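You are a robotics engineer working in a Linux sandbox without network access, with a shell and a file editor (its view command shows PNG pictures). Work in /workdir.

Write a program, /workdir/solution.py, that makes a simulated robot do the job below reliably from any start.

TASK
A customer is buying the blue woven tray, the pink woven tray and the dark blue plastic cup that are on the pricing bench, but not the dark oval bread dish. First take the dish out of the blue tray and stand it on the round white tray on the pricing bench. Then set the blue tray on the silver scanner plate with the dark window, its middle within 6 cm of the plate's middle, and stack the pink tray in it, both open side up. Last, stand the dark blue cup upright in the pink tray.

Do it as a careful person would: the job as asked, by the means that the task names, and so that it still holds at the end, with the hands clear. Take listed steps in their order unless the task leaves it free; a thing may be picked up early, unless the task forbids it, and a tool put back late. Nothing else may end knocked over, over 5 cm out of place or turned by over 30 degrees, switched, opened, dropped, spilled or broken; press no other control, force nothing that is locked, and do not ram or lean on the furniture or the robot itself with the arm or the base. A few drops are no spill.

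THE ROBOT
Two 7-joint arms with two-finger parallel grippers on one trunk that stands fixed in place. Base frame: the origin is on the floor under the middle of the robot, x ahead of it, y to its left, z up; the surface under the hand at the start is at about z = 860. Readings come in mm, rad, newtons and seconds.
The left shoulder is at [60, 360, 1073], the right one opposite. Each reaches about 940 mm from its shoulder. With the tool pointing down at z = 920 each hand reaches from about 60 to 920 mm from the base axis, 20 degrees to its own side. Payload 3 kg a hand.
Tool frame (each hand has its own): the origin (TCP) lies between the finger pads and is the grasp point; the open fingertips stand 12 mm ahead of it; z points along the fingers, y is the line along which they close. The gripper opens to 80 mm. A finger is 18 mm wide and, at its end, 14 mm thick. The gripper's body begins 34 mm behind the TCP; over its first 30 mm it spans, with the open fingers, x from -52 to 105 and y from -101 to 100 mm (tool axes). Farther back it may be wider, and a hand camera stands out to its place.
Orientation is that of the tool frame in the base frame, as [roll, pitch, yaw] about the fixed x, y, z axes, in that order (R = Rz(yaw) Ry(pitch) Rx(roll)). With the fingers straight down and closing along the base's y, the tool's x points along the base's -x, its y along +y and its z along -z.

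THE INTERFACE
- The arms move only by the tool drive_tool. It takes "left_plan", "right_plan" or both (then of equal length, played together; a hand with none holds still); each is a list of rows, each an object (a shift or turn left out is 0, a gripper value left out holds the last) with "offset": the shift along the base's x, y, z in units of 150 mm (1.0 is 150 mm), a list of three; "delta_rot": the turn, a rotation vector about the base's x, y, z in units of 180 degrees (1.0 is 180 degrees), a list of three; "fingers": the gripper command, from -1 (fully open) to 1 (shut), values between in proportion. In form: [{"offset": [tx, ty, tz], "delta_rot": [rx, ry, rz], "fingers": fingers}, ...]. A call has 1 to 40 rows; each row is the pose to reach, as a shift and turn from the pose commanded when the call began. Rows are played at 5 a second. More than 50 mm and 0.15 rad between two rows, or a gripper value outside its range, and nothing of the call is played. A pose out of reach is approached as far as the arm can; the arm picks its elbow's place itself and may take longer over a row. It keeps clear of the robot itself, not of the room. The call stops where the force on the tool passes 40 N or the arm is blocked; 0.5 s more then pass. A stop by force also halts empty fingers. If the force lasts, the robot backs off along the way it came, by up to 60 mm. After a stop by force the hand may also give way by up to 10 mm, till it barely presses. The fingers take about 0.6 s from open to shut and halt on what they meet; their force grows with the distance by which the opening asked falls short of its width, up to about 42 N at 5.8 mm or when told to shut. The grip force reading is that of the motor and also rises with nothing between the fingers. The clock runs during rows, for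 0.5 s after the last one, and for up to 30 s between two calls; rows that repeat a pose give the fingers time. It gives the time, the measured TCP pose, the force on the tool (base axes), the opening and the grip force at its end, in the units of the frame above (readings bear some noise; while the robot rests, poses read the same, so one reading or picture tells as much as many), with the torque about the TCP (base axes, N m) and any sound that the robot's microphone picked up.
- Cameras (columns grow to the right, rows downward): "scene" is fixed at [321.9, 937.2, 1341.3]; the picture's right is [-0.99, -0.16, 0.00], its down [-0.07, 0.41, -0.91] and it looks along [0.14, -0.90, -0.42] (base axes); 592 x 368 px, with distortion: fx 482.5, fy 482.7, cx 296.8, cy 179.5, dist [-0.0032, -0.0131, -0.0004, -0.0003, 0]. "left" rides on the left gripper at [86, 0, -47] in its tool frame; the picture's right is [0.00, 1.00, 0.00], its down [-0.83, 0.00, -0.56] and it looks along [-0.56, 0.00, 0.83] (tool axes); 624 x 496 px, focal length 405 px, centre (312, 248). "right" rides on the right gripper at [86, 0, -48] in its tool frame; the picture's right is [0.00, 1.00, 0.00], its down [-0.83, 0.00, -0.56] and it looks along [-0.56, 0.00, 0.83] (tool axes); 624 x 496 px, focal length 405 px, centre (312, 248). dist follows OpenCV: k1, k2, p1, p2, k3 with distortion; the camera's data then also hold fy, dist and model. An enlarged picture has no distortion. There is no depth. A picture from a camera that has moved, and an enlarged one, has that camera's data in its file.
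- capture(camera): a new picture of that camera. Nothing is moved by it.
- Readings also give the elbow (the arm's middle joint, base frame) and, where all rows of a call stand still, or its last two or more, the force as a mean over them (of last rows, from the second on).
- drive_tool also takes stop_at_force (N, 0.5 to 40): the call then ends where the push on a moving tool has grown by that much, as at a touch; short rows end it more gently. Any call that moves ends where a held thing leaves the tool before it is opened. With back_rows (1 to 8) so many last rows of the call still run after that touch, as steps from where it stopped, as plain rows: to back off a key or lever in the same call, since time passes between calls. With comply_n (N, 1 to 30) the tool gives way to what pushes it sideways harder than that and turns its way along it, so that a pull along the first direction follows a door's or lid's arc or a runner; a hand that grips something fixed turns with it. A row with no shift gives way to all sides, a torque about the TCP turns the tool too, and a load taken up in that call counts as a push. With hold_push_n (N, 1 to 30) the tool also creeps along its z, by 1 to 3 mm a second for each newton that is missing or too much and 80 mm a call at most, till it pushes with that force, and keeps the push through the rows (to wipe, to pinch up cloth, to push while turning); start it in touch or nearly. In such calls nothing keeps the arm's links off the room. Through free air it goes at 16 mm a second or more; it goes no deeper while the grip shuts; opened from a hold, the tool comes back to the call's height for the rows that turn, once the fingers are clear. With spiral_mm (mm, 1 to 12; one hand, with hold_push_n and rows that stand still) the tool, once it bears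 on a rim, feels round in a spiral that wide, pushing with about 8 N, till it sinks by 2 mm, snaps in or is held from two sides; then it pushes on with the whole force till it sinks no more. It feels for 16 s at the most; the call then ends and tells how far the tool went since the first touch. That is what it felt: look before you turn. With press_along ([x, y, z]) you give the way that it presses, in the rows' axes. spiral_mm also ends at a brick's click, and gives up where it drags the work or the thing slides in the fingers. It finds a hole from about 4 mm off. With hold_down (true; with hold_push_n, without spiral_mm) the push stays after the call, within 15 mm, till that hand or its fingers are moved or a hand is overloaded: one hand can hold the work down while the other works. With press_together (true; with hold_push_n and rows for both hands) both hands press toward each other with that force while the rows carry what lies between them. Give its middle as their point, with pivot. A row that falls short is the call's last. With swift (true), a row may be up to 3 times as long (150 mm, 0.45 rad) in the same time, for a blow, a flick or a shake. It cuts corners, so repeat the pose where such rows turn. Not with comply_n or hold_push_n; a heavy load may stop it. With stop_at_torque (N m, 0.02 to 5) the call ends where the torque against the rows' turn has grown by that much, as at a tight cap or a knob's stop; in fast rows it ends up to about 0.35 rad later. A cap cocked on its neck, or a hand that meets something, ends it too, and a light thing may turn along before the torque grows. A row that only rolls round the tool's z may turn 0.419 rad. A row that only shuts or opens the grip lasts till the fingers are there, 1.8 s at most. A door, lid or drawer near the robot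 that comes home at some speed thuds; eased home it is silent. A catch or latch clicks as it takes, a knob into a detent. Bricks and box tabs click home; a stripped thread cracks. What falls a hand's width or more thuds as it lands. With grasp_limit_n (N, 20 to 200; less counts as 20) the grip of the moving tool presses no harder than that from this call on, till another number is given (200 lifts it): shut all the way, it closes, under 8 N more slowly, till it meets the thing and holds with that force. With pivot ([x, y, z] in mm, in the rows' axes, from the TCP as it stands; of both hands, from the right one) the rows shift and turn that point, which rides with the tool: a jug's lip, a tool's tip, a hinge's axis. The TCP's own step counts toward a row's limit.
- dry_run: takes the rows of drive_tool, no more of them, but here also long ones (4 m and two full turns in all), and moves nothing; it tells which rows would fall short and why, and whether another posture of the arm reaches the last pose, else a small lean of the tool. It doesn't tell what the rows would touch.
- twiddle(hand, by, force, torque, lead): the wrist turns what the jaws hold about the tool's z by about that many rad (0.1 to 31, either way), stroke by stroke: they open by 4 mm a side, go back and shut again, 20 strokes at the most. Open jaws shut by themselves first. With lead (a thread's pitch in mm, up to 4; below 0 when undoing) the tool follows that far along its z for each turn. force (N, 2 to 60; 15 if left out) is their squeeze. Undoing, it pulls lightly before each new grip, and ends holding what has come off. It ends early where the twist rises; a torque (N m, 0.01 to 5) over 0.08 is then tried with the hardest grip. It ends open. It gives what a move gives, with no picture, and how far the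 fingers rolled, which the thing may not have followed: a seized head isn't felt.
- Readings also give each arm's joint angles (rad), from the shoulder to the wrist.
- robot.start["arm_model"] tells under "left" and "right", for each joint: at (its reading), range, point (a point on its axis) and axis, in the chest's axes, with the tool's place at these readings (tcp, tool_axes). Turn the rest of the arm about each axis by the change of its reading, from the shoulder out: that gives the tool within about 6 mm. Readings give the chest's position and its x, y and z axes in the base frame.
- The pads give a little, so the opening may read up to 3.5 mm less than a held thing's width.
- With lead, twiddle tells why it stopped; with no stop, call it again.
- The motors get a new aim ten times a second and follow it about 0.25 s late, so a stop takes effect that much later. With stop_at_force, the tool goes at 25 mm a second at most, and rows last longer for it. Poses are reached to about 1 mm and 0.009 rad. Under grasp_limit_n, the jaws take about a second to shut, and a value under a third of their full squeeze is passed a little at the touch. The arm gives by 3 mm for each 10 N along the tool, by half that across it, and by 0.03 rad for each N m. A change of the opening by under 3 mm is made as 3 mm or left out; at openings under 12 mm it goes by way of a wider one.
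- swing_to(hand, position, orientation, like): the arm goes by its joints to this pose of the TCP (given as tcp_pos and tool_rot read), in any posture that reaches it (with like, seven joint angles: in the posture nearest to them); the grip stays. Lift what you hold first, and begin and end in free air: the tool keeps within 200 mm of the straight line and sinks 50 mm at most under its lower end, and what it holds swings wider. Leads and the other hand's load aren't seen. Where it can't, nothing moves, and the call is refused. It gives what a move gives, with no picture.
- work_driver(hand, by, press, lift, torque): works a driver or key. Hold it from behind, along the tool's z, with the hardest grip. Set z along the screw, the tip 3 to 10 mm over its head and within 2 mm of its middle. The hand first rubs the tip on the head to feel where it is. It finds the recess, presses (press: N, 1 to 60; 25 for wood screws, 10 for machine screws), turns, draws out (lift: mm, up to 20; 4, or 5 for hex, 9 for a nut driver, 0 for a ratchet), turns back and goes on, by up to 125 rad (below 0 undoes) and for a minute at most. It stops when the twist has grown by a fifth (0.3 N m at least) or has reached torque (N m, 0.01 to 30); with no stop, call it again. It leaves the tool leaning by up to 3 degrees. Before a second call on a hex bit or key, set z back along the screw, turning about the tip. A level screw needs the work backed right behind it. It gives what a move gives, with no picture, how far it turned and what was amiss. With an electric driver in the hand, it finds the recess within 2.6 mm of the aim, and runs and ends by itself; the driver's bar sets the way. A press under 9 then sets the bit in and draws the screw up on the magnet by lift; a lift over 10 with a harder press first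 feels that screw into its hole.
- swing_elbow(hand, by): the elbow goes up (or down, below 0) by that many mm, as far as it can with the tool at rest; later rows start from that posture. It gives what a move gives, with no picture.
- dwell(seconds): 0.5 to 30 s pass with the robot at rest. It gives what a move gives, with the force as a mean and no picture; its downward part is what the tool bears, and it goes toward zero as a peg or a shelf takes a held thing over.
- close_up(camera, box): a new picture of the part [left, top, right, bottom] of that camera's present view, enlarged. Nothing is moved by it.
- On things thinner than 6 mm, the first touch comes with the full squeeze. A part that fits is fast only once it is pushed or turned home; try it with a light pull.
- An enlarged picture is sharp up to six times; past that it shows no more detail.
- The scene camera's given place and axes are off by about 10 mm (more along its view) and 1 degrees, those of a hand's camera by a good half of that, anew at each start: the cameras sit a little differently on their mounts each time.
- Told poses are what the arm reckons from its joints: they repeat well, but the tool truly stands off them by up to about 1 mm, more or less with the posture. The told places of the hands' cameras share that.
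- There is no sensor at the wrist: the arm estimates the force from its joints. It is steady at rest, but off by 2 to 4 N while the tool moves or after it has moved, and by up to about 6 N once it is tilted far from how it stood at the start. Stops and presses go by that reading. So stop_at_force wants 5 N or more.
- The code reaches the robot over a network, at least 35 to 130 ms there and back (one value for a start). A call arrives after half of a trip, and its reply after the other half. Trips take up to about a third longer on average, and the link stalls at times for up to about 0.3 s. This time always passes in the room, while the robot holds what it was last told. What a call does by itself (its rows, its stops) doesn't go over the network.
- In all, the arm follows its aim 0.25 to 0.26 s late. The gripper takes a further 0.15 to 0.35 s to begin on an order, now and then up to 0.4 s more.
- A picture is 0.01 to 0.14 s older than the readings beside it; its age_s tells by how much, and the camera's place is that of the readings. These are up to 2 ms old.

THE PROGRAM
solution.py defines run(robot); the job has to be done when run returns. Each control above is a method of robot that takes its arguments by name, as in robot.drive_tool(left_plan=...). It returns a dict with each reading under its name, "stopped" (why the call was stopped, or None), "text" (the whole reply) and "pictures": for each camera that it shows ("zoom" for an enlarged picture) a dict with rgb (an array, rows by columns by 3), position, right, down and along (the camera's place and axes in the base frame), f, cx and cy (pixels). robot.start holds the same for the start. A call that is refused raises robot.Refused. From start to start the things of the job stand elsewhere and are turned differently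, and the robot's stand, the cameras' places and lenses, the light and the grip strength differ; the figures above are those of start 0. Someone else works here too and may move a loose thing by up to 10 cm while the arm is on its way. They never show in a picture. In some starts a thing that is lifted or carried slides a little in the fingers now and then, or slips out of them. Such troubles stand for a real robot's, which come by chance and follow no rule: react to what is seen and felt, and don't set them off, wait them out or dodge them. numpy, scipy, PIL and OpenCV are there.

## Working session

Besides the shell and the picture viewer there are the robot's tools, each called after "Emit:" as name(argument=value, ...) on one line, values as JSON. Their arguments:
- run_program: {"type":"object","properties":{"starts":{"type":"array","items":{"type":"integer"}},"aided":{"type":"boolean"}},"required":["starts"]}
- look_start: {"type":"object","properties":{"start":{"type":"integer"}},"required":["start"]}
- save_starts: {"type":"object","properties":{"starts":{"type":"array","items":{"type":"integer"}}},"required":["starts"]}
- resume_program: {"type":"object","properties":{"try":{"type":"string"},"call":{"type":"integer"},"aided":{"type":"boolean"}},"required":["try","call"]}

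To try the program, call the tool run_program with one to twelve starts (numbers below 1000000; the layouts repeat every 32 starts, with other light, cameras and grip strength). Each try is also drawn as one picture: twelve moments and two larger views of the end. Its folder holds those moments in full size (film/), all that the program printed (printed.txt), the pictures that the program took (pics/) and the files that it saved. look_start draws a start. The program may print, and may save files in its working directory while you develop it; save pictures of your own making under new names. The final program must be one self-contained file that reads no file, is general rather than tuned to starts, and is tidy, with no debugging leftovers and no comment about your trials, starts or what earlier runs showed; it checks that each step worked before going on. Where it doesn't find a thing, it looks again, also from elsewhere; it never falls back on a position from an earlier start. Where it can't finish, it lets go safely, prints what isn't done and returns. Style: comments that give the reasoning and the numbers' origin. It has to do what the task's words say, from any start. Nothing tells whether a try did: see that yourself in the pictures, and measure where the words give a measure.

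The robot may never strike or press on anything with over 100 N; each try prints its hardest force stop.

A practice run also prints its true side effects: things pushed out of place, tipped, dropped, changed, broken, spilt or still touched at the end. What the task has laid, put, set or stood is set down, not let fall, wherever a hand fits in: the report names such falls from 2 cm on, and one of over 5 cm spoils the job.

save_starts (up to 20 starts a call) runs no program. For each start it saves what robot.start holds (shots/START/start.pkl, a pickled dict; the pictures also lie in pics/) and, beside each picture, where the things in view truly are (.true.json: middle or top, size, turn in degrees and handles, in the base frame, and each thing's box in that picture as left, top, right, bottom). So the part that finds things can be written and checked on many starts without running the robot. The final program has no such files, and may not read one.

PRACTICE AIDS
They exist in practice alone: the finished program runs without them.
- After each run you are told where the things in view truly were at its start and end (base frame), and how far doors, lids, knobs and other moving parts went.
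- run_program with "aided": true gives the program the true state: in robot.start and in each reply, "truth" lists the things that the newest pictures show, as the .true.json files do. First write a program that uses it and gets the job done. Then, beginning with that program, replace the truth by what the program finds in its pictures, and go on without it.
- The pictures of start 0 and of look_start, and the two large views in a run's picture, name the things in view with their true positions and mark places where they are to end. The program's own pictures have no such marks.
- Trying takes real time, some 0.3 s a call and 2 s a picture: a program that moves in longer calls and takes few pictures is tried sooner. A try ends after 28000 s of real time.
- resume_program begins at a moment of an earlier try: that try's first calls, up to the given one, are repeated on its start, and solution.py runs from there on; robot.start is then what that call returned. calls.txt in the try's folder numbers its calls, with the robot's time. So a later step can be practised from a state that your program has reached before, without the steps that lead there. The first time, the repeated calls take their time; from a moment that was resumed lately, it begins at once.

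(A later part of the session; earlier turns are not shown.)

```bash
cd /workdir/dev; cat p3_arms.py p4_plan.py
```

```text
# ---------------------------------------------------------------- the arms

HANDS = ("left", "right")
OTHER = {"left": "right", "right": "left"}
SIDE = {"left": 1, "right": -1}
SHOULDER = {hand: np.array([60.0, 360.0 * SIDE[hand], 1073.0]) for hand in HANDS}
WRIST = (0, 0, -207.0)   # the wrist's middle in the tool frame, from the arm model
CAMERA = make_pose((86, 0, -47.5), turn("y", -34.1) @ turn("z", 90))   # right, down, along

# Steps per row (mm, rad): the drive allows 50 and 0.15; a thing held by its rim is swung gently.
BRISK, GENTLE, SLOW = (46.0, 0.135), (26.0, 0.075), (12.0, 0.05)


def box_corners(low, high):
    return np.array(list(itertools.product(*zip(low, high))), float)


def box_skin(low, high, spacing=8.0):
    axes = [np.linspace(a, b, int(np.ceil((b - a) / spacing)) + 1) for a, b in zip(low, high)]
    points = np.stack(np.meshgrid(*axes), -1).reshape(-1, 3)
    return points[((points == low) | (points == high)).any(1)]


# Boxes in the tool frame: the gripper's body as described, its camera, and the wrist behind both.
HAND_BOXES = (((-52, -101, -104), (34, 101, -34)), ((34, -24, -104), (105, 24, -34)),
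              ((-75, -75, -280), (75, 75, -104)))
HAND_SKIN = np.vstack([box_skin(*box, spacing) for box, spacing in zip(HAND_BOXES, (8, 8, 15))])


def fingers(opening, margin=0.0):
    """Corners of both fingers in the tool frame; they thicken from 14 mm towards the body."""
    inner = opening / 2 - margin
    corners = [(x * (9 + margin), y, z) for x in (-1, 1)
               for z, thick in ((12 + margin, 14), (-34, 28)) for y in (inner, inner + thick + 2 * margin)]
    return [np.array(corners) * (1, side, 1) for side in (-1, 1)]


def hand_skin(opening):
    shares = np.linspace(0, 1, 8)[:, None, None]
    shanks = [tip + shares * (root - tip) for corners in fingers(opening)
              for tip, root in [(corners[corners[:, 2] > 0], corners[corners[:, 2] < 0])]]
    return np.vstack([HAND_SKIN] + [shank.reshape(-1, 3) for shank in shanks])


def wrist_twist(hand, pose):
    """Roughly how far the last joint is from the middle of its range, which ends at 164 degrees.

    In the middle, the camera is turned 45 degrees from facing the shoulder."""
    arm = heading(place(pose, WRIST) - SHOULDER[hand])
    return wrap(heading(-pose[:3, 0]) - arm + 45 * SIDE[hand])


def turn_needed(hand, a, b):
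    """The turn about the vertical from tool pose a to b, the way round that the wrist allows."""
    arm = [heading(place(pose, WRIST) - SHOULDER[hand]) for pose in (a, b)]
    return wrist_twist(hand, b) - wrist_twist(hand, a) + wrap(arm[1] - arm[0])


def within_reach(hand, pose):
    """A quick test; the dry run has the last word. The arm is straight at about 805 mm."""
    stretch = np.linalg.norm(place(pose, WRIST) - SHOULDER[hand])
    return 270 < stretch < 785 and abs(wrist_twist(hand, pose)) < 160


def densify(hand, start, keys, pace):
    """Poses from the start through all key poses, no farther apart than the pace."""
    poses = []
    for a, b in zip([start] + keys, keys):
        swing = turn_needed(hand, a, b)
        unswung = make_pose(b[:3, 3], turn("z", -swing) @ b[:3, :3])
        rest = rotation_between(a, unswung)
        angle = np.hypot(np.radians(swing) + rest[2], np.linalg.norm(rest[:2]))
        count = int(max(np.linalg.norm(b[:3, 3] - a[:3, 3]) / pace[0], angle / pace[1])) + 1
        for share in np.arange(1, count + 1) / count:
            pose = blend(a, unswung, share)
            poses.append(make_pose(pose[:3, 3], turn("z", share * swing) @ pose[:3, :3]))
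    return poses


def plan_rows(start, poses):
    """Rows for drive_tool. A rotation vector is continued past half a turn instead of flipping."""
    rows, last = [], np.zeros(3)
    for pose in poses:
        vector = rotation_between(start, pose)
        if np.linalg.norm(vector - last) > np.pi:
            vector = vector - 2 * np.pi * unit(vector + 1e-9)
        last = vector
        rows.append({"offset": ((pose[:3, 3] - start[:3, 3]) / 150).tolist(),
                     "delta_rot": (vector / np.pi).tolist()})
    return rows


def looking_at(eye, target, facing):
    """The tool pose whose camera looks from the eye at the target, the fingers towards `facing`."""
    along = unit(np.asarray(target, float) - eye)
    down = unit(np.cross(along, direction(facing + 90)))
    return make_pose(eye, np.c_[np.cross(down, along), down, along]) @ np.linalg.inv(CAMERA)


class Arms:
    """Absolute moves, grips and calibrated pictures on top of the robot's calls."""

    def __init__(self, robot):
        self.robot = robot
        self.reading = robot.start
        self.aim = {hand: self.measured(hand) for hand in HANDS}
        self.mount = {hand: np.zeros(6) for hand in HANDS}

    def measured(self, hand):
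        rotation = Rotation.from_euler("xyz", self.reading[hand + "_tool_rot"]).as_matrix()
        return make_pose(self.reading[hand + "_tcp_pos"], rotation)

    def opening(self, hand):
        return self.reading[hand + "_opening"]

    def holds(self, hand):
        """Shut on nothing the fingers read 0; on the thinnest wall, a tray's, about 2 mm."""
        return 0.7 < self.opening(hand) < 15

    def play(self, paths, opening=None, **options):
        """Play a list of poses for each hand given. True if nothing stopped or held back an arm."""
        length = max(map(len, paths.values()))
        paths = {hand: poses + poses[-1:] * (length - len(poses)) for hand, poses in paths.items()}
        calls = -(-length // 40)
        for part in np.array_split(np.arange(length), calls):
            plans = {hand + "_plan": plan_rows(self.aim[hand], [poses[i] for i in part])
                     for hand, poses in paths.items()}
            if opening is not None:
                for row in itertools.chain(*plans.values()):
                    row["fingers"] = 1 - opening / 40
            self.reading = self.robot.drive_tool(**plans, **options)
            # Rows count from the commanded pose, which a load hardly shifts but a stop resets.
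            self.aim.update({hand: poses[part[-1]] for hand, poses in paths.items()})
            short = [hand for hand in paths if self.reading["stopped"] or self.astray(hand)]
            for hand in short:
                self.aim[hand] = self.measured(hand)
            if short:
                return False
        return True

    def astray(self, hand):
        """Further from the aim than the arm gives under the loads of this job."""
        aim, pose = self.aim[hand], self.measured(hand)
        return (np.linalg.norm(aim[:3, 3] - pose[:3, 3]) > 9
                or np.linalg.norm(rotation_between(aim, pose)) > 0.09)

    def move(self, hand, keys, pace=BRISK, **options):
        return self.move_both({hand: keys}, pace, **options)

    def move_both(self, keys, pace=BRISK, **options):
        """Go through key poses; the last is held for one row, so that a picture is not blurred."""
        paths = {hand: densify(hand, self.aim[hand], poses + poses[-1:], pace)
                 for hand, poses in keys.items()}
        return self.play(paths, **options)

    def set_fingers(self, hand, opening):
        return self.play({hand: [self.aim[hand]] * 3}, opening)

    def can_follow(self, hand, keys):
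        """Dry-run a path, as finely as the 40 rows of one call allow."""
        poses = densify(hand, self.aim[hand], keys, BRISK)
        picks = np.unique(np.linspace(0, len(poses) - 1, 40).round().astype(int))
        rows = plan_rows(self.aim[hand], [poses[i] for i in picks])
        try:
            reply = self.robot.dry_run(**{hand + "_plan": rows})
        except self.robot.Refused:
            return False
        return "fall short" not in reply["text"]

    def look(self, hand):
        """A picture from a hand's camera, with the fingers and the other arm masked."""
        view = View(self.robot.capture(camera=hand)["pictures"][hand], self.mount[hand])
        for side in HANDS:
            for corners in fingers(self.opening(side), margin=4):
                view.cover(view.covered, place(self.measured(side), corners))
        other = self.measured(OTHER[hand])
        for box in HAND_BOXES:
            view.cover(view.covered, place(other, box_corners(*box)))
        joints = (place(other, WRIST), self.reading[OTHER[hand] + "_elbow"])
        link = box_corners((-70,) * 3, (70,) * 3)
        view.cover(view.covered, np.vstack([link + joint for joint in joints]))
        return view


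# ---------------------------------------------------------------- planning

# The counter's built-in fittings, as boxes in the plate's frame, measured on pictures.
FITTINGS = np.array([
    [(243, -1000, 0), (400, 1000, 300)],    # jar, spare cups and bottle along the back wall
    [(220, -220, 0), (400, 135, 70)],       # keys and label roll
    [(220, 135, 0), (400, 215, 200)],       # hand scanner
    [(250, -140, 0), (400, 40, 450)],       # display
    [(85, -357, 0), (320, -223, 110)],      # label printer
    [(140, -1000, 0), (400, -380, 90)],     # stamp and pens
    [(-460, -1000, 0), (400, -680, 40)],    # cloth
    [(-154, 835, 0), (400, 1000, 900)],     # shelves
], float)
FRONT_EDGE = -455.0     # of the bench, in the plate's frame

OPEN = 44.0             # finger opening round a wall: 20 mm of play to each side
BACK_OFF = 70.0         # from a pinch back along the fingers to where they are clear of the rim
AIR = 1120.0            # a TCP this high passes over everything loose, however the hand is turned
TIGHT, ROOMY = 6.0, 22.0    # least gap allowed (vision is good to 2 mm), and the gap that is plenty
HEADROOM = 20.0         # under a carried thing: enough to pass, little to fall if it slips
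PRESS = 2.0             # aiming this much too low makes sure of the landing and costs under 10 N
NEST = 6.0              # one tray rests this much higher in the other
OPEN_HAND = hand_skin(OPEN)


class Room:
    """The fittings and the given things as obstacles: a point cloud and a map of heights."""
    CELL, HALF = 5.0, 220

    def __init__(self, plate, poses, keep_free=()):
        self.to_plate = np.linalg.inv(plate)
        self.heights = np.zeros((2 * self.HALF, 2 * self.HALF), np.float32)
        bodies = [place(plate, box_corners(*box)) for box in FITTINGS]
        clouds = [np.zeros((1, 3)), *keep_free]
        for name, pose in poses.items():
            # Hands and things come from above, so the space under a flared rim counts as filled.
            rim = place(pose, SHAPES[name].rim)
            clouds += [place(pose, SHAPES[name].skin)] + [rim - drop * UP for drop in range(0, 60, 6)]
            bodies.append(place(pose, SHAPES[name].corners))
        self.tree = cKDTree(np.vstack(clouds))
        for body in sorted(bodies, key=lambda points: points[:, 2].max()):
            cv2.fillConvexPoly(self.heights, cv2.convexHull(self.cells(body)), body[:, 2].max() - BENCH)
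        self.heights = cv2.dilate(self.heights, cv2.getStructuringElement(cv2.MORPH_ELLIPSE, (7, 7)))

    def cells(self, points):
        cells = np.rint(place(self.to_plate, points)[:, :2] / self.CELL) + self.HALF
        return np.clip(cells, 0, 2 * self.HALF - 1).astype(np.int32)

    def gap(self, points):
        local = place(self.to_plate, points)[:, None]
        outside = np.maximum(np.maximum(FITTINGS[:, 0] - local, local - FITTINGS[:, 1]), 0)
        return min(self.tree.query(points, distance_upper_bound=ROOMY)[0].min(),
                   np.sqrt((outside ** 2).sum(2).min()), ROOMY)

    def hand_gap(self, tool):
        points = place(tool, OPEN_HAND)
        return min(self.gap(points), points[:, 2].min() - BENCH)

    def rise(self, points):
        """How far the points must be raised to be over everything within 15 mm of them."""
        column, row = self.cells(points).T
        return (BENCH + self.heights[row, column] - points[:, 2]).max()


def crowding(gap):
    """Cost of a gap: nothing when roomy, 2 when tight, and forbidden below that."""
    return 2 * ((ROOMY - gap) / (ROOMY - TIGHT)) ** 2 if gap >= TIGHT else np.inf


def strain(hand, tool):
    """Cost of a pose near the wrist's limit or across on the other arm's side."""
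    return max(abs(wrist_twist(hand, tool)) - 140, 0) / 40 + max(-SIDE[hand] * tool[1, 3], 0) / 300


def pinches(shape):
    """(cost, tool pose in the thing's frame) for each way to pinch it with the pads flat on the wall.

    Long things are taken at mid-side, where their weight has the least leverage."""
    bearings = (90, -90) if shape.period else range(0, 360, 20)
    offsets = (0, 30, -30) if shape.radius > 200 else (0,)
    lean = np.radians(shape.wall)
    for bearing, offset, side in itertools.product(bearings, offsets, (1, -1)):
        out, along = direction(bearing), direction(bearing + 90)
        x, z = side * along, -(out * np.sin(lean) + UP * np.cos(lean))
        position = out * shape.pinch[0] + UP * shape.pinch[1] + offset * along
        yield abs(offset) / 30, make_pose(position, np.c_[x, np.cross(z, x), z])


def upright(tool, degrees):
    """The tool rolled about the rim towards the vertical, which lifts the gripper's low corner."""
    return tool @ make_pose(rotation=turn("x", degrees * np.sign(tool[2, 1])))


def rolls(shape):
    """(cost, degrees) by which the hand may stand more upright than the wall at pick or release."""
    return [(degrees / 10, degrees) for degrees in (0, 5, 10, 14, 18, 22, 26) if degrees <= shape.wall]


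def backed_off(tool):
    return shifted(tool, -BACK_OFF * tool[:3, 2])


def in_air(tool):
    return shifted(tool, max(AIR - tool[2, 3], 0) * UP)


@dataclass
class Target:
    """Where a thing is to go: (cost, pose) for each acceptable pose, and the vessel that is in."""
    goals: list
    vessel: str = None


def release_pose(name, target, goal, held, roll):
    """The tool's pose when it lets go. The sag in the grip ends as the thing lands.

    A finger does not fit between nested walls, so a tray is let go with its far side resting in
    the other (6 degrees of roll) and the outer fingertip 4 mm over that one's rim (27 mm up)."""
    sag = max(np.degrees(np.arcsin(abs(held[2, 1]))) - SHAPES[name].wall, 0)
    if name == "pink" and target.vessel:
        return shifted(upright(goal @ held, sag + max(roll, 6)), 27 * UP)
    return shifted(upright(goal @ held, sag + roll), -PRESS * UP)


@dataclass
class Plan:
    cost: float
    name: str
    hand: str
    held: np.ndarray    # the tool in the thing's frame while it is carried
    pick: np.ndarray
    goal: np.ndarray = None
    put: np.ndarray = None


class Planner:
    """Chooses hand, pinch, goal and route for bringing one thing to a target."""

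    def __init__(self, plate, poses, name, target, keep_free=()):
        self.name, self.shape, self.pose, self.target = name, SHAPES[name], poses[name], target
        others = {other: pose for other, pose in poses.items() if other != name}
        self.room = Room(plate, others)
        others.pop(target.vessel, None)
        self.beside = Room(plate, others)
        reserved = Room(plate, others, keep_free)
        # A goal close beside something taller than the vessels would mean a high carry.
        goals = [(cost + crowding(reserved.gap(skin)) + max(reserved.rise(skin) - 70, 0) / 50, goal)
                 for cost, goal in target.goals for skin in [place(goal, self.shape.skin)]]
        self.goals = sorted((item for item in goals if item[0] < np.inf), key=lambda item: item[0])

    def plans(self):
        """All plans that are clear and in reach, the best first."""
        plans = []
        for hand, (cost, held) in itertools.product(HANDS, pinches(self.shape)):
            picks = [(more + strain(hand, tool) + crowding(self.room.hand_gap(tool)), tool)
                     for more, roll in rolls(self.shape) for tool in [upright(self.pose @ held, roll)]
                     if within_reach(hand, tool) and within_reach(hand, backed_off(tool))]
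            if picks:
                more, pick = min(picks, key=lambda item: item[0])
                plans.append(self.with_ending(Plan(cost + more, self.name, hand, held, pick)))
        return sorted(filter(None, plans), key=lambda plan: plan.cost)

    def with_ending(self, plan):
        """The plan with the best goal and release for its grip, or None."""
        best, bound = None, np.inf
        for (cost, goal), (more, roll) in itertools.product(self.goals, rolls(self.shape)):
            cost += plan.cost + more
            if cost >= bound:
                continue
            put = release_pose(self.name, self.target, goal, plan.held, roll)
            if within_reach(plan.hand, put) and within_reach(plan.hand, shifted(put, 80 * UP)):
                cost += strain(plan.hand, put) + abs(turn_needed(plan.hand, plan.pick, put)) / 300
                cost += crowding(self.beside.hand_gap(put)) if cost < bound else 0
                if cost < bound:
                    best, bound = replace(plan, cost=cost, goal=goal, put=put), cost
        return best

    def route(self, plan, start):
        """Tool poses that carry the thing level and as low as it can go from `start` to over its goal.

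        The turn is tried early, throughout and late, and the way straight and bowed."""
        hand, held = plan.hand, plan.held
        cloud = np.vstack([place(held, hand_skin(0)), self.shape.skin])
        yaw = heading((start @ held)[:3, 0]) - heading(held[:3, 0])
        swing = turn_needed(hand, level_pose(*start[:3, 3], yaw) @ held, plan.goal @ held)
        way = plan.goal[:3, 3] - start[:3, 3]
        length = np.linalg.norm(way[:2])
        shares = np.linspace(0, 1, int((length + abs(np.radians(swing)) * self.shape.radius) / 20) + 2)
        best, bound = None, np.inf
        for (begin, end), bow in itertools.product(((0, 1), (0, 0.6), (0.4, 1)), (0, 0.15, -0.15, 0.3, -0.3)):
            spots = start[:3, 3] + np.outer(shares, way) + bow * np.outer(np.sin(np.pi * shares), np.cross(UP, way))
            yaws = yaw + swing * np.clip((shares - begin) / (end - begin), 0, 1)
            poses = [level_pose(x, y, BENCH, angle) for (x, y, _), angle in zip(spots, yaws)]
            lifts = maximum_filter1d([self.room.rise(place(pose, cloud)) for pose in poses], 3) + HEADROOM
            lifts = np.minimum(np.maximum.accumulate(lifts), np.maximum.accumulate(lifts[::-1])[::-1])
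            tools = [shifted(pose, lift * UP) @ held for pose, lift in zip(poses, lifts)]
            cost = lifts.max() + lifts.mean() + 100 * abs(bow) + 10 * (end - begin < 1)
            if cost < bound and lifts.max() < 220 and all(within_reach(hand, tool) for tool in tools):
                best, bound = tools, cost
        return best


def floor_pose(name, pose):
    """The level frame on a vessel's floor."""
    return level_pose(*pose[:2, 3], pose[2, 3] + SHAPES[name].floor, yaw_of(pose))


def target_for(name, plate, poses):
    """Where the task wants a thing."""
    if name == "dish":
        # Crosswise, and up to 22 mm off the middle away from the plate: the trays need the room.
        floor = floor_pose("round", poses["round"])
        away = np.clip((360 - apart(floor, plate)) / 3, 0, 22) * -plate[:3, 0]
        return Target([(abs(off) / 10, level_pose(*(floor[:3, 3] + away), yaw_of(plate) + yaw + off))
                       for yaw in (90, -90) for off in (0, 15, -15, 30, -30)], "round")
    if name == "blue":
        # Of the 60 mm that the task allows, 45 may be used to keep clear of the neighbours.
        grid = [(x, y) for x in range(-45, 46, 15) for y in range(-45, 46, 15) if np.hypot(x, y) <= 45]
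        return Target([((x * x + y * y) / 45 ** 2 + abs(off) / 20, plate @ level_pose(x, y, 0, yaw + off))
                       for x, y in grid for yaw in (90, -90) for off in (0, 7, -7, 15, -15)])
    if name == "pink":
        return Target([(0, poses["blue"] @ level_pose(0, 0, NEST, yaw)) for yaw in (0, 180)], "blue")
    # The cup's foot (radius 28) stays 15 mm inside the tray's floor (138 by 94 from the middle).
    floor = floor_pose("pink", poses["pink"])
    return Target([(np.hypot(x, y) / 100, floor @ level_pose(x, y, 0, yaw))
                   for x in (0, 45, -45, 90, -90) for y in (0, 25, -25, 50, -50)
                   for yaw in range(0, 360, 30)], "pink")


def parking_for(name, plate, pose):
    """Places on the bare bench to put a thing aside, the nearer the better."""
    shape = SHAPES[name]
    goals = []
    for x, y in itertools.product(range(-200, 201, 40), repeat=2):
        for off in (0, 20, -20) if shape.period else (0, 90, 180, -90):
            goal = level_pose(pose[0, 3] + x, pose[1, 3] + y, BENCH, yaw_of(pose) + off)
            if place(np.linalg.inv(plate) @ goal, shape.foot)[:, 0].min() > FRONT_EDGE + 40:
                goals.append((np.hypot(x, y) / 150 + abs(off) / 200, goal))
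    return Target(goals)


def choices(name, plate, poses):
    """(planner, plan) for a step, best first. If a loose thing crowds it, that is put aside first."""
    target = target_for(name, plate, poses)
    planner = Planner(plate, poses, name, target)
    options = [(plan.cost, planner, plan) for plan in planner.plans()]
    for blocker in {"dish": ["cup"], "blue": ["cup", "pink"], "pink": ["cup"], "cup": []}[name]:
        if blocker not in poses:
            continue
        rest = {other: pose for other, pose in poses.items() if other != blocker}
        for free in Planner(plate, rest, name, target).plans()[:1]:
            cost = free.cost + 2.5   # an extra move is worth a little more than one tight gap
            if all(cost < option[0] for option in options):
                needed = [place(tool, OPEN_HAND) for tool in (free.pick, backed_off(free.pick), free.put)]
                needed.append(place(free.goal, SHAPES[name].skin))
                aside = Planner(plate, poses, blocker, parking_for(blocker, plate, poses[blocker]), needed)
                options += [(cost + plan.cost / 100, aside, plan) for plan in aside.plans()]
    return [option[1:] for option in sorted(options, key=lambda option: option[0])]
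```

```bash
cd /workdir/dev; cat p5_job.py devlog.py build.sh
```

```text
# ---------------------------------------------------------------- keeping track of the things

AREA = (200, -750, 1000, 750)   # the part of the bench that the arms can work on


def convincing(fit):
    """Shadows take up to a third of a true outline's edges; a false one finds under half."""
    return fit.shown > 0.3 and fit.support > 0.6


class Scene:
    """Where the things are, as last seen."""

    def __init__(self, plate):
        self.plate = plate
        self.poses = {}

    def sights(self, name, views):
        """The views, masked for the things that reach higher than this one and so can hide it."""
        bodies = {other: place(pose, SHAPES[other].corners) for other, pose in self.poses.items()}
        top = bodies.pop(name)[:, 2].max() if name in bodies else BENCH + SHAPES[name].height
        return [(view, view.mask([body for body in bodies.values() if body[:, 2].max() > top + 3]))
                for view in views]

    def ground(self, name, pose):
        """The height of a thing's foot if it stands at this place."""
        if name == "pink" and "blue" in self.poses and apart(pose, self.poses["blue"]) < 30:
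            return self.poses["blue"][2, 3] + NEST
        for vessel in ("pink", "blue", "round") if name in ("dish", "cup") else ():
            if vessel in self.poses and apart(pose, self.poses[vessel]) < 120:
                return floor_pose(vessel, self.poses[vessel])[2, 3]
        return PLATE_TOP if apart(pose, self.plate) < 120 else BENCH

    def refine(self, name, sights, guess):
        """Fit a thing near a guess. It counts as standing unless a free pose fits clearly better."""
        shape = SHAPES[name]
        level = level_pose(*guess[:2, 3], self.ground(name, guess), yaw_of(guess))
        standing = fit_outline(sights, shape, level, STANDING)
        free = fit_outline(sights, shape, guess, ANY_POSE)
        return free if free.support > standing.support + 0.18 else standing

    def search(self, name, sights):
        guesses = standing_guesses(sights, SHAPES[name], BENCH, AREA)
        return max((self.refine(name, sights, guess) for guess in guesses), key=lambda fit: fit.points)

    def update(self, views, held=None):
        """Bring the poses up to date, the tallest things first. Returns the names of those seen."""
        seen = set()
        for name in ("cup", "dish", "pink", "blue", "round"):
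            if name == held:
                continue
            sights = self.sights(name, views)
            fit = self.refine(name, sights, self.poses[name]) if name in self.poses else None
            if fit and fit.shown < 0.2:
                continue   # out of sight: no news
            if not fit or fit.support < 0.8:
                other = self.search(name, sights)
                if convincing(other) and (not fit or other.support > fit.support + 0.1):
                    fit = other
            if fit and convincing(fit):
                self.poses[name] = fit.pose
                seen.add(name)
            elif fit and fit.shown > 0.3 and fit.support < 0.4:
                del self.poses[name]
        return seen

    def follow_grip(self, plan, tool, views):
        """The tool's pose in the held thing's frame: things sag in the pinch and may slide."""
        sights = self.sights(plan.name, views)
        expected = tool @ np.linalg.inv(plan.held)
        fits = []
        for sag, swing in itertools.product((0, 0.07, -0.07), repeat=2):
            guess = nudged(expected, np.r_[0, 0, 0, sag * tool[:3, 0] + swing * tool[:3, 1]], tool[:3, 3])
            fits.append(fit_outline(sights, SHAPES[plan.name], guess, IN_GRIP, pivot=tool[:3, 3]))
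        best = max(fits, key=lambda fit: fit.points * (1.15 if fit is fits[0] else 1))
        self.poses[plan.name] = best.pose if best.support > 0.6 else expected
        return np.linalg.inv(self.poses[plan.name]) @ tool

    def is_done(self, name):
        vessel = {"dish": "round", "pink": "blue", "cup": "pink"}.get(name, name)
        if name not in self.poses or vessel not in self.poses:
            return False
        pose, below = self.poses[name], self.plate if name == "blue" else self.poses[vessel]
        x, y, z = np.abs(place(np.linalg.inv(below), pose[:3, 3]))
        in_place = {
            "dish": np.hypot(x, y) < 35,   # further out, its foot climbs the round tray's wall
            "blue": np.hypot(x, y) < 55,   # the task's 60 mm, less what vision may be off
            "pink": np.hypot(x, y) < 15 and abs(wrap(yaw_of(pose) - yaw_of(below), 180)) < 6,
            "cup": x < 120 and y < 80,     # on the tray's floor
        }[name]
        return in_place and z < NEST + 10 and tilt_of(pose) < 5


# ---------------------------------------------------------------- the job

STEPS = {
    "dish": "stand the bread dish on the round white tray",
    "blue": "set the blue tray on the scanner plate",
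    "pink": "stack the pink tray in the blue one",
    "cup": "stand the cup in the pink tray",
}
GUARD = 15.0    # N: well over the force reading's drift of 6 N, far under anything that harms


class Setback(Exception):
    """Something did not go as planned; a new survey decides how to go on."""


def overview(hand, middle):
    """From 610 mm up a picture spans 940 mm, so the two hands cover the counter between them."""
    eye = np.array([middle[0] - 310, middle[1] + 100 + 300 * SIDE[hand], 1470])
    return looking_at(eye, eye + (128, 0, -600), 0)


def watching(hand, point):
    """Looking at a point from the hand's own side, high enough to leave the other arm room."""
    eye = np.array([np.clip(point[0] - 150, 330, 500), np.clip(point[1] + 330 * SIDE[hand], -600, 500), 1420])
    return looking_at(eye, point, -50 * SIDE[hand])


class Job:
    def __init__(self, robot):
        self.arms = Arms(robot)
        self.scene = None
        self.failed = []

    def look_from(self, poses):
        self.arms.move_both({hand: [pose] for hand, pose in poses.items()}, opening=80)
        return [self.arms.look(hand) for hand in poses]

    def find_window(self):
        """The plate's window, sought in front of the robot and then further round."""
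        for middle in ((740, -80), (620, 100), (820, -250)):
            views = self.look_from({hand: overview(hand, middle) for hand in HANDS})
            for view in views[::-1]:
                sights = [(view, view.mask([]))]
                for guess in standing_guesses(sights, WINDOW, PLATE_TOP, AREA):
                    fit = fit_outline(sights, WINDOW, guess, STANDING)
                    if fit.shown > 0.8 and fit.support > 0.7:
                        return level_pose(*fit.pose[:3, 3], wrap(yaw_of(fit.pose), 180))
        raise Setback("the scanner plate is not to be seen")

    def calibrate_cameras(self):
        """Show each camera the window from afar and from two bearings; returns the plate's pose.

        The window is seen off the picture's middle, which tells the camera's roll from its own turn."""
        window, found = self.find_window(), []
        middle = window[:3, 3]
        for hand in HANDS:
            views = []
            for aside, askance in ((-35, -110), (25, 110)):
                bearing = heading(middle - SHOULDER[hand]) + aside * SIDE[hand]
                point = middle + askance * SIDE[hand] * direction(bearing + 90)
                poses = [looking_at(middle - back * direction(bearing) + 330 * UP, point, bearing)
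                         for back in range(230, 430, 20)]
                views += self.look_from({hand: next((p for p in poses if within_reach(hand, p)), poses[-1])})
            views += self.look_from({hand: overview(hand, middle)})
            self.arms.mount[hand], plate = calibrate(views, window)
            found.append(plate)
        return blend(*found, 0.5)

    def survey(self):
        """Find all things, looking again from elsewhere while one is missing."""
        scene, middle = self.scene, self.scene.plate[:3, 3]
        views = self.look_from({hand: overview(hand, middle) for hand in HANDS})
        for x, y in ((-150, 0), (-250, 400), (0, 300), (None, None)):
            if len(scene.poses) < len(SHAPES):
                scene.update(views)   # what stands in what is known only after a first pass
            seen = scene.update(views) | ({"blue"} if scene.is_done("pink") else set())
            if len(seen) == len(SHAPES) or x is None:
                return
            views += self.look_from({hand: watching(hand, middle + (x, y * SIDE[hand], 0)) for hand in HANDS})

    def choose(self, name):
        """The best plan for a step that the arm can follow and that has not failed twice."""
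        scene = self.scene
        for needed in (name, {"dish": "round", "pink": "blue", "cup": "pink"}.get(name, name)):
            if needed not in scene.poses:
                raise Setback(f"the {SHAPES[needed].label} is not to be seen")
        for planner, plan in choices(name, scene.plate, scene.poses)[:25]:
            if sum(np.allclose(plan.pick, pick, atol=5) and np.allclose(plan.pick[:3, :3], pick[:3, :3], atol=0.1)
                   for pick in self.failed) >= 2:
                continue
            route = planner.route(plan, planner.pose)
            hover = backed_off(plan.pick)
            if route and self.arms.can_follow(plan.hand, [in_air(hover), hover, plan.pick, *route, plan.put]):
                return plan, planner.target.vessel is None and plan.name != name
        raise Setback(f"no clear grip on the {SHAPES[name].label} is in reach")

    def pick_up(self, plan):
        arms, scene, hand, name = self.arms, self.scene, plan.hand, plan.name
        hover, planned = backed_off(plan.pick), dict(scene.poses)
        arms.move_both({hand: [in_air(hover)], OTHER[hand]: [watching(OTHER[hand], plan.goal[:3, 3])]})
        if not arms.move(hand, [hover], opening=OPEN):
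            raise Setback("the hand was stopped on its way down")

        # A last look, for anything may have been moved meanwhile.
        scene.update([arms.look(side) for side in HANDS])
        for other, pose in planned.items():
            if other not in scene.poses or shift_between(other, pose, scene.poses[other]) > 12:
                raise Setback(f"the {SHAPES[other].label} is no longer where it was")
        pick = scene.poses[name] @ np.linalg.inv(planned[name]) @ plan.pick if SHAPES[name].period else \
            shifted(plan.pick, scene.poses[name][:3, 3] - planned[name][:3, 3])

        self.failed.append(plan.pick)
        if not arms.move(hand, [backed_off(pick), pick], GENTLE, stop_at_force=GUARD):
            raise Setback(f"the fingers met something at the {SHAPES[name].label}")
        arms.set_fingers(hand, 0)
        if not arms.holds(hand):
            raise Setback(f"the fingers missed the {SHAPES[name].label}")
        lifted = pick @ np.linalg.inv(plan.pick) @ planned[name] @ plan.held
        self.carry(plan, [shifted(lifted, 30 * UP)], SLOW)
        self.failed.pop()

    def carry(self, plan, keys, pace, **options):
        arrived = self.arms.move(plan.hand, keys, pace, **options)
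        if not self.arms.holds(plan.hand):
            raise Setback(f"the {SHAPES[plan.name].label} slipped out of the fingers")
        return arrived

    def bring(self, plan, aside):
        """Carry the held thing over its goal, looking again at it and the goal after every long way."""
        arms, scene, hand, name = self.arms, self.scene, plan.hand, plan.name
        for _ in range(5):
            views = [arms.look(side) for side in HANDS]
            plan = replace(plan, cost=0, pick=arms.aim[hand], held=scene.follow_grip(plan, arms.measured(hand), views))
            scene.update(views, held=name)
            target = Target([(0, plan.goal)]) if aside else target_for(name, scene.plate, scene.poses)
            planner = Planner(scene.plate, scene.poses, name, target)
            plan = planner.with_ending(plan)
            route = planner.route(plan, scene.poses[name])
            near = apart(plan.goal, scene.poses[name]) < 40
            self.carry(plan, route, GENTLE)
            if near:
                return plan
        raise Setback("x")

    def set_down(self, plan):
        arms, hand = self.arms, plan.hand
        level = plan.goal @ plan.held
        # Stay level for as long as the gripper's low corner allows: it rises 1.7 mm a degree of roll.
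        roll = np.degrees(np.linalg.norm(rotation_between(level, plan.put)))
        low = shifted(level, (plan.put[2, 3] - level[2, 3] + 1.7 * roll + PRESS) * UP)
        self.carry(plan, [low, plan.put], SLOW, stop_at_force=25)
        arms.set_fingers(hand, OPEN)
        self.scene.poses[plan.name] = plan.goal
        # Leave along the wall, so that the rim cannot catch on the outer pad.
        clear = shifted(arms.aim[hand], -BACK_OFF * level[:3, 2])
        arms.move(hand, [clear], GENTLE)
        arms.move(hand, [in_air(clear)])

    def withdraw(self):
        for hand in HANDS:
            if self.arms.aim[hand][2, 3] < AIR - 10:
                self.arms.set_fingers(hand, OPEN)
                clear = backed_off(self.arms.aim[hand])
                self.arms.move(hand, [clear, in_air(clear)], GENTLE)

    def to_do(self):
        return [name for name in STEPS if not (self.scene and self.scene.is_done(name))]

    def work(self):
        self.scene = Scene(self.calibrate_cameras())
        self.survey()
        for _ in range(10):
            if not self.to_do():
                return
            try:
                plan, aside = self.choose(self.to_do()[0])
                self.pick_up(plan)
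                self.set_down(self.bring(plan, aside))
            except Setback as setback:
                print(f"Setback: {setback}.")
                self.withdraw()
            self.survey()


def shift_between(name, a, b):
    """How far a thing's rim has moved between two poses."""
    turned = wrap(yaw_of(a) - yaw_of(b), SHAPES[name].period) if SHAPES[name].period else 0
    return apart(a, b) + abs(np.radians(turned)) * SHAPES[name].radius


def run(robot):
    job = Job(robot)
    try:
        job.work()
    except (Setback, robot.Refused) as reason:
        print(f"Stopped: {reason}.")
        job.withdraw()
    for name in job.to_do():
        print(f"Not done: {STEPS[name]}.")
    if not job.to_do():
        print("All done.")


# ======== dev logging
import builtins, pickle, traceback, time as _time
np.set_printoptions(precision=1, suppress=True, linewidth=200)
def log(*a): builtins.print(*a, file=open("out.txt", "a"))
def print(*a): log("PRINT", *a); builtins.print(*a)
def P(T): return "(%.1f %.1f %.1f y%.1f t%.1f)" % (*T[:3, 3], yaw_of(T), tilt_of(T))
SHOTS = []; TRUTH = {}; SPY = []
def _truth(x):
    for t in x.get("truth") or []:
        n = {"bread dish": "dish", "round tray": "round", "plastic cup": "cup", "woven tray": "tray"}.get(t["name"])
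        if not n or t["centre"][1] > 720: continue
        v = (*t["centre"], t["foot_top_z"][0], t["yaw"] + (90 if n == "tray" else 0), t["tilt"])
        TRUTH.setdefault(n, {})[v] = None
class Spy:
    def __init__(s, r): s.r = r; s.start = r.start; s.Refused = r.Refused; s.n = 0; s.last = r.start; SPY.append(s)
    def __getattr__(s, k):
        f = getattr(s.r, k)
        def g(**kw):
            s.n += 1
            try: x = f(**kw)
            except Exception as e:
                log("  REFUSED", k, e); raise
            if k == "dry_run":
                if "short" in x["text"]: log("  #%d dry" % s.n, x["text"][:170])
            elif k == "capture":
                _truth(x); SHOTS.append(dict(n=s.n, cam=kw["camera"], pic=x["pictures"][kw["camera"]], truth=x.get("truth"), read={a: b for a, b in s.last.items() if a not in ("pictures", "text", "truth")}))
            else:
                s.last = x
                for h in HANDS:
                    if h + "_plan" in kw and (x[h + "_tcp_pos"][2] < 1130 or x["stopped"] or "short" in x["text"]):
                        log("  #%d t%.1f %s n%d" % (s.n, x["time_s"], h[0], len(kw[h + "_plan"])), x[h + "_tcp_pos"], "F", x[h + "_contact_force"], "op", x[h + "_opening"], x[h + "_gripper_force"], (x["stopped"] or "")[:110], *[l[:150] for l in x["text"].split("\n") if "sound" in l or "heard" in l or "short" in l])
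            return x
        return g
def _wrap(cls, name, after):
    f = getattr(cls, name)
    def g(self, *a, **k):
        pre = dict(poses=dict(self.poses), plate=self.plate) if cls is Scene else None
        r = f(self, *a, **k); after(self, r, a, k, pre); return r
    setattr(cls, name, g)
_LAST = {}
def _refined(self, r, a, k, pre): _LAST[id(r.pose)] = r
def _updated(self, r, a, k, pre):
    SHOTS.append(dict(update=[v.told for v in a[0]], held=k.get("held"), before=pre["poses"], after=dict(self.poses), plate=self.plate, mount=dict(JOB[0].arms.mount), n=SPY[0].n))
    def one(n):
        if n not in self.poses: return n + " LOST"
        if n not in r: return ""
        f = _LAST.get(id(self.poses[n])); c = place(self.poses[n], UP * SHAPES[n].height / 2)
        s = "%s %.0f,%.0f,%.0f y%.0f t%.0f [%.2f %.2f]" % (n, *c[:2], self.poses[n][2, 3], yaw_of(self.poses[n]), tilt_of(self.poses[n]), f.shown, f.support)
        return s
    log(" see#%d" % SPY[0].n, " | ".join(filter(None, map(one, SHAPES))))
    if TRUTH: log("    true", " | ".join("%s %.0f,%.0f,%.0f y%.0f t%.0f" % (n, v[0], v[1], v[3], v[4], v[5]) for n in TRUTH for v in TRUTH[n] if (n, v) not in _LAST)); _LAST.update({(n, v): 1 for n in TRUTH for v in TRUTH[n]}); TRUTH.clear()
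def _gripped(self, r, a, k, pre):
    d = np.linalg.inv(a[0].held) @ r; T = self.poses[a[0].name]
    SHOTS.append(dict(grip=[v.told for v in a[2]], name=a[0].name, held=a[0].held, tool=a[1], before=pre["poses"], found=r, plate=self.plate, mount=dict(JOB[0].arms.mount), n=SPY[0].n))
    log(" grip", a[0].name, "d", d[:3, 3], np.degrees(Rotation.from_matrix(d[:3, :3]).as_rotvec()), "centre", place(T, UP * SHAPES[a[0].name].height / 2), "y%.1f t%.1f" % (yaw_of(T), tilt_of(T)))
_wrap(Scene, "refine", _refined); _wrap(Scene, "update", _updated); _wrap(Scene, "follow_grip", _gripped)
JOB = []
_wrap(Job, "__init__", lambda s, r, a, k, p: JOB.append(s))
_wrap(Job, "calibrate_cameras", lambda s, r, a, k, p: log("plate", P(r), {h: (m[:3], np.degrees(m[3:]) * 10) for h, m in s.arms.mount.items()}))
_wrap(Job, "choose", lambda s, r, a, k, p: log("PLAN", r[0].name, r[0].hand, "c%.1f" % r[0].cost, "pick", P(r[0].pick), "goal", P(r[0].goal), "put", P(r[0].put), r[1:]))
_wrap(Job, "bring", lambda s, r, a, k, p: log(" final goal", P(r.goal), "put", P(r.put)))
_run = run
def run(robot):
    t = _time.process_time()
    try: _run(Spy(robot))
    except Exception:
        log(traceback.format_exc()); builtins.print("CRASH")
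    finally:
        log("cpu", _time.process_time() - t); pickle.dump(SHOTS, open("shots.pkl", "wb"))
#!/bin/bash
cd /workdir/dev
cat p1_geom.py p2_vision.py p3_arms.py p4_plan.py p5_job.py > ../solution.py
[ "$1" = dev ] && cat devlog.py >> ../solution.py
python3 -m py_compile ../solution.py && wc -l ../solution.py
```

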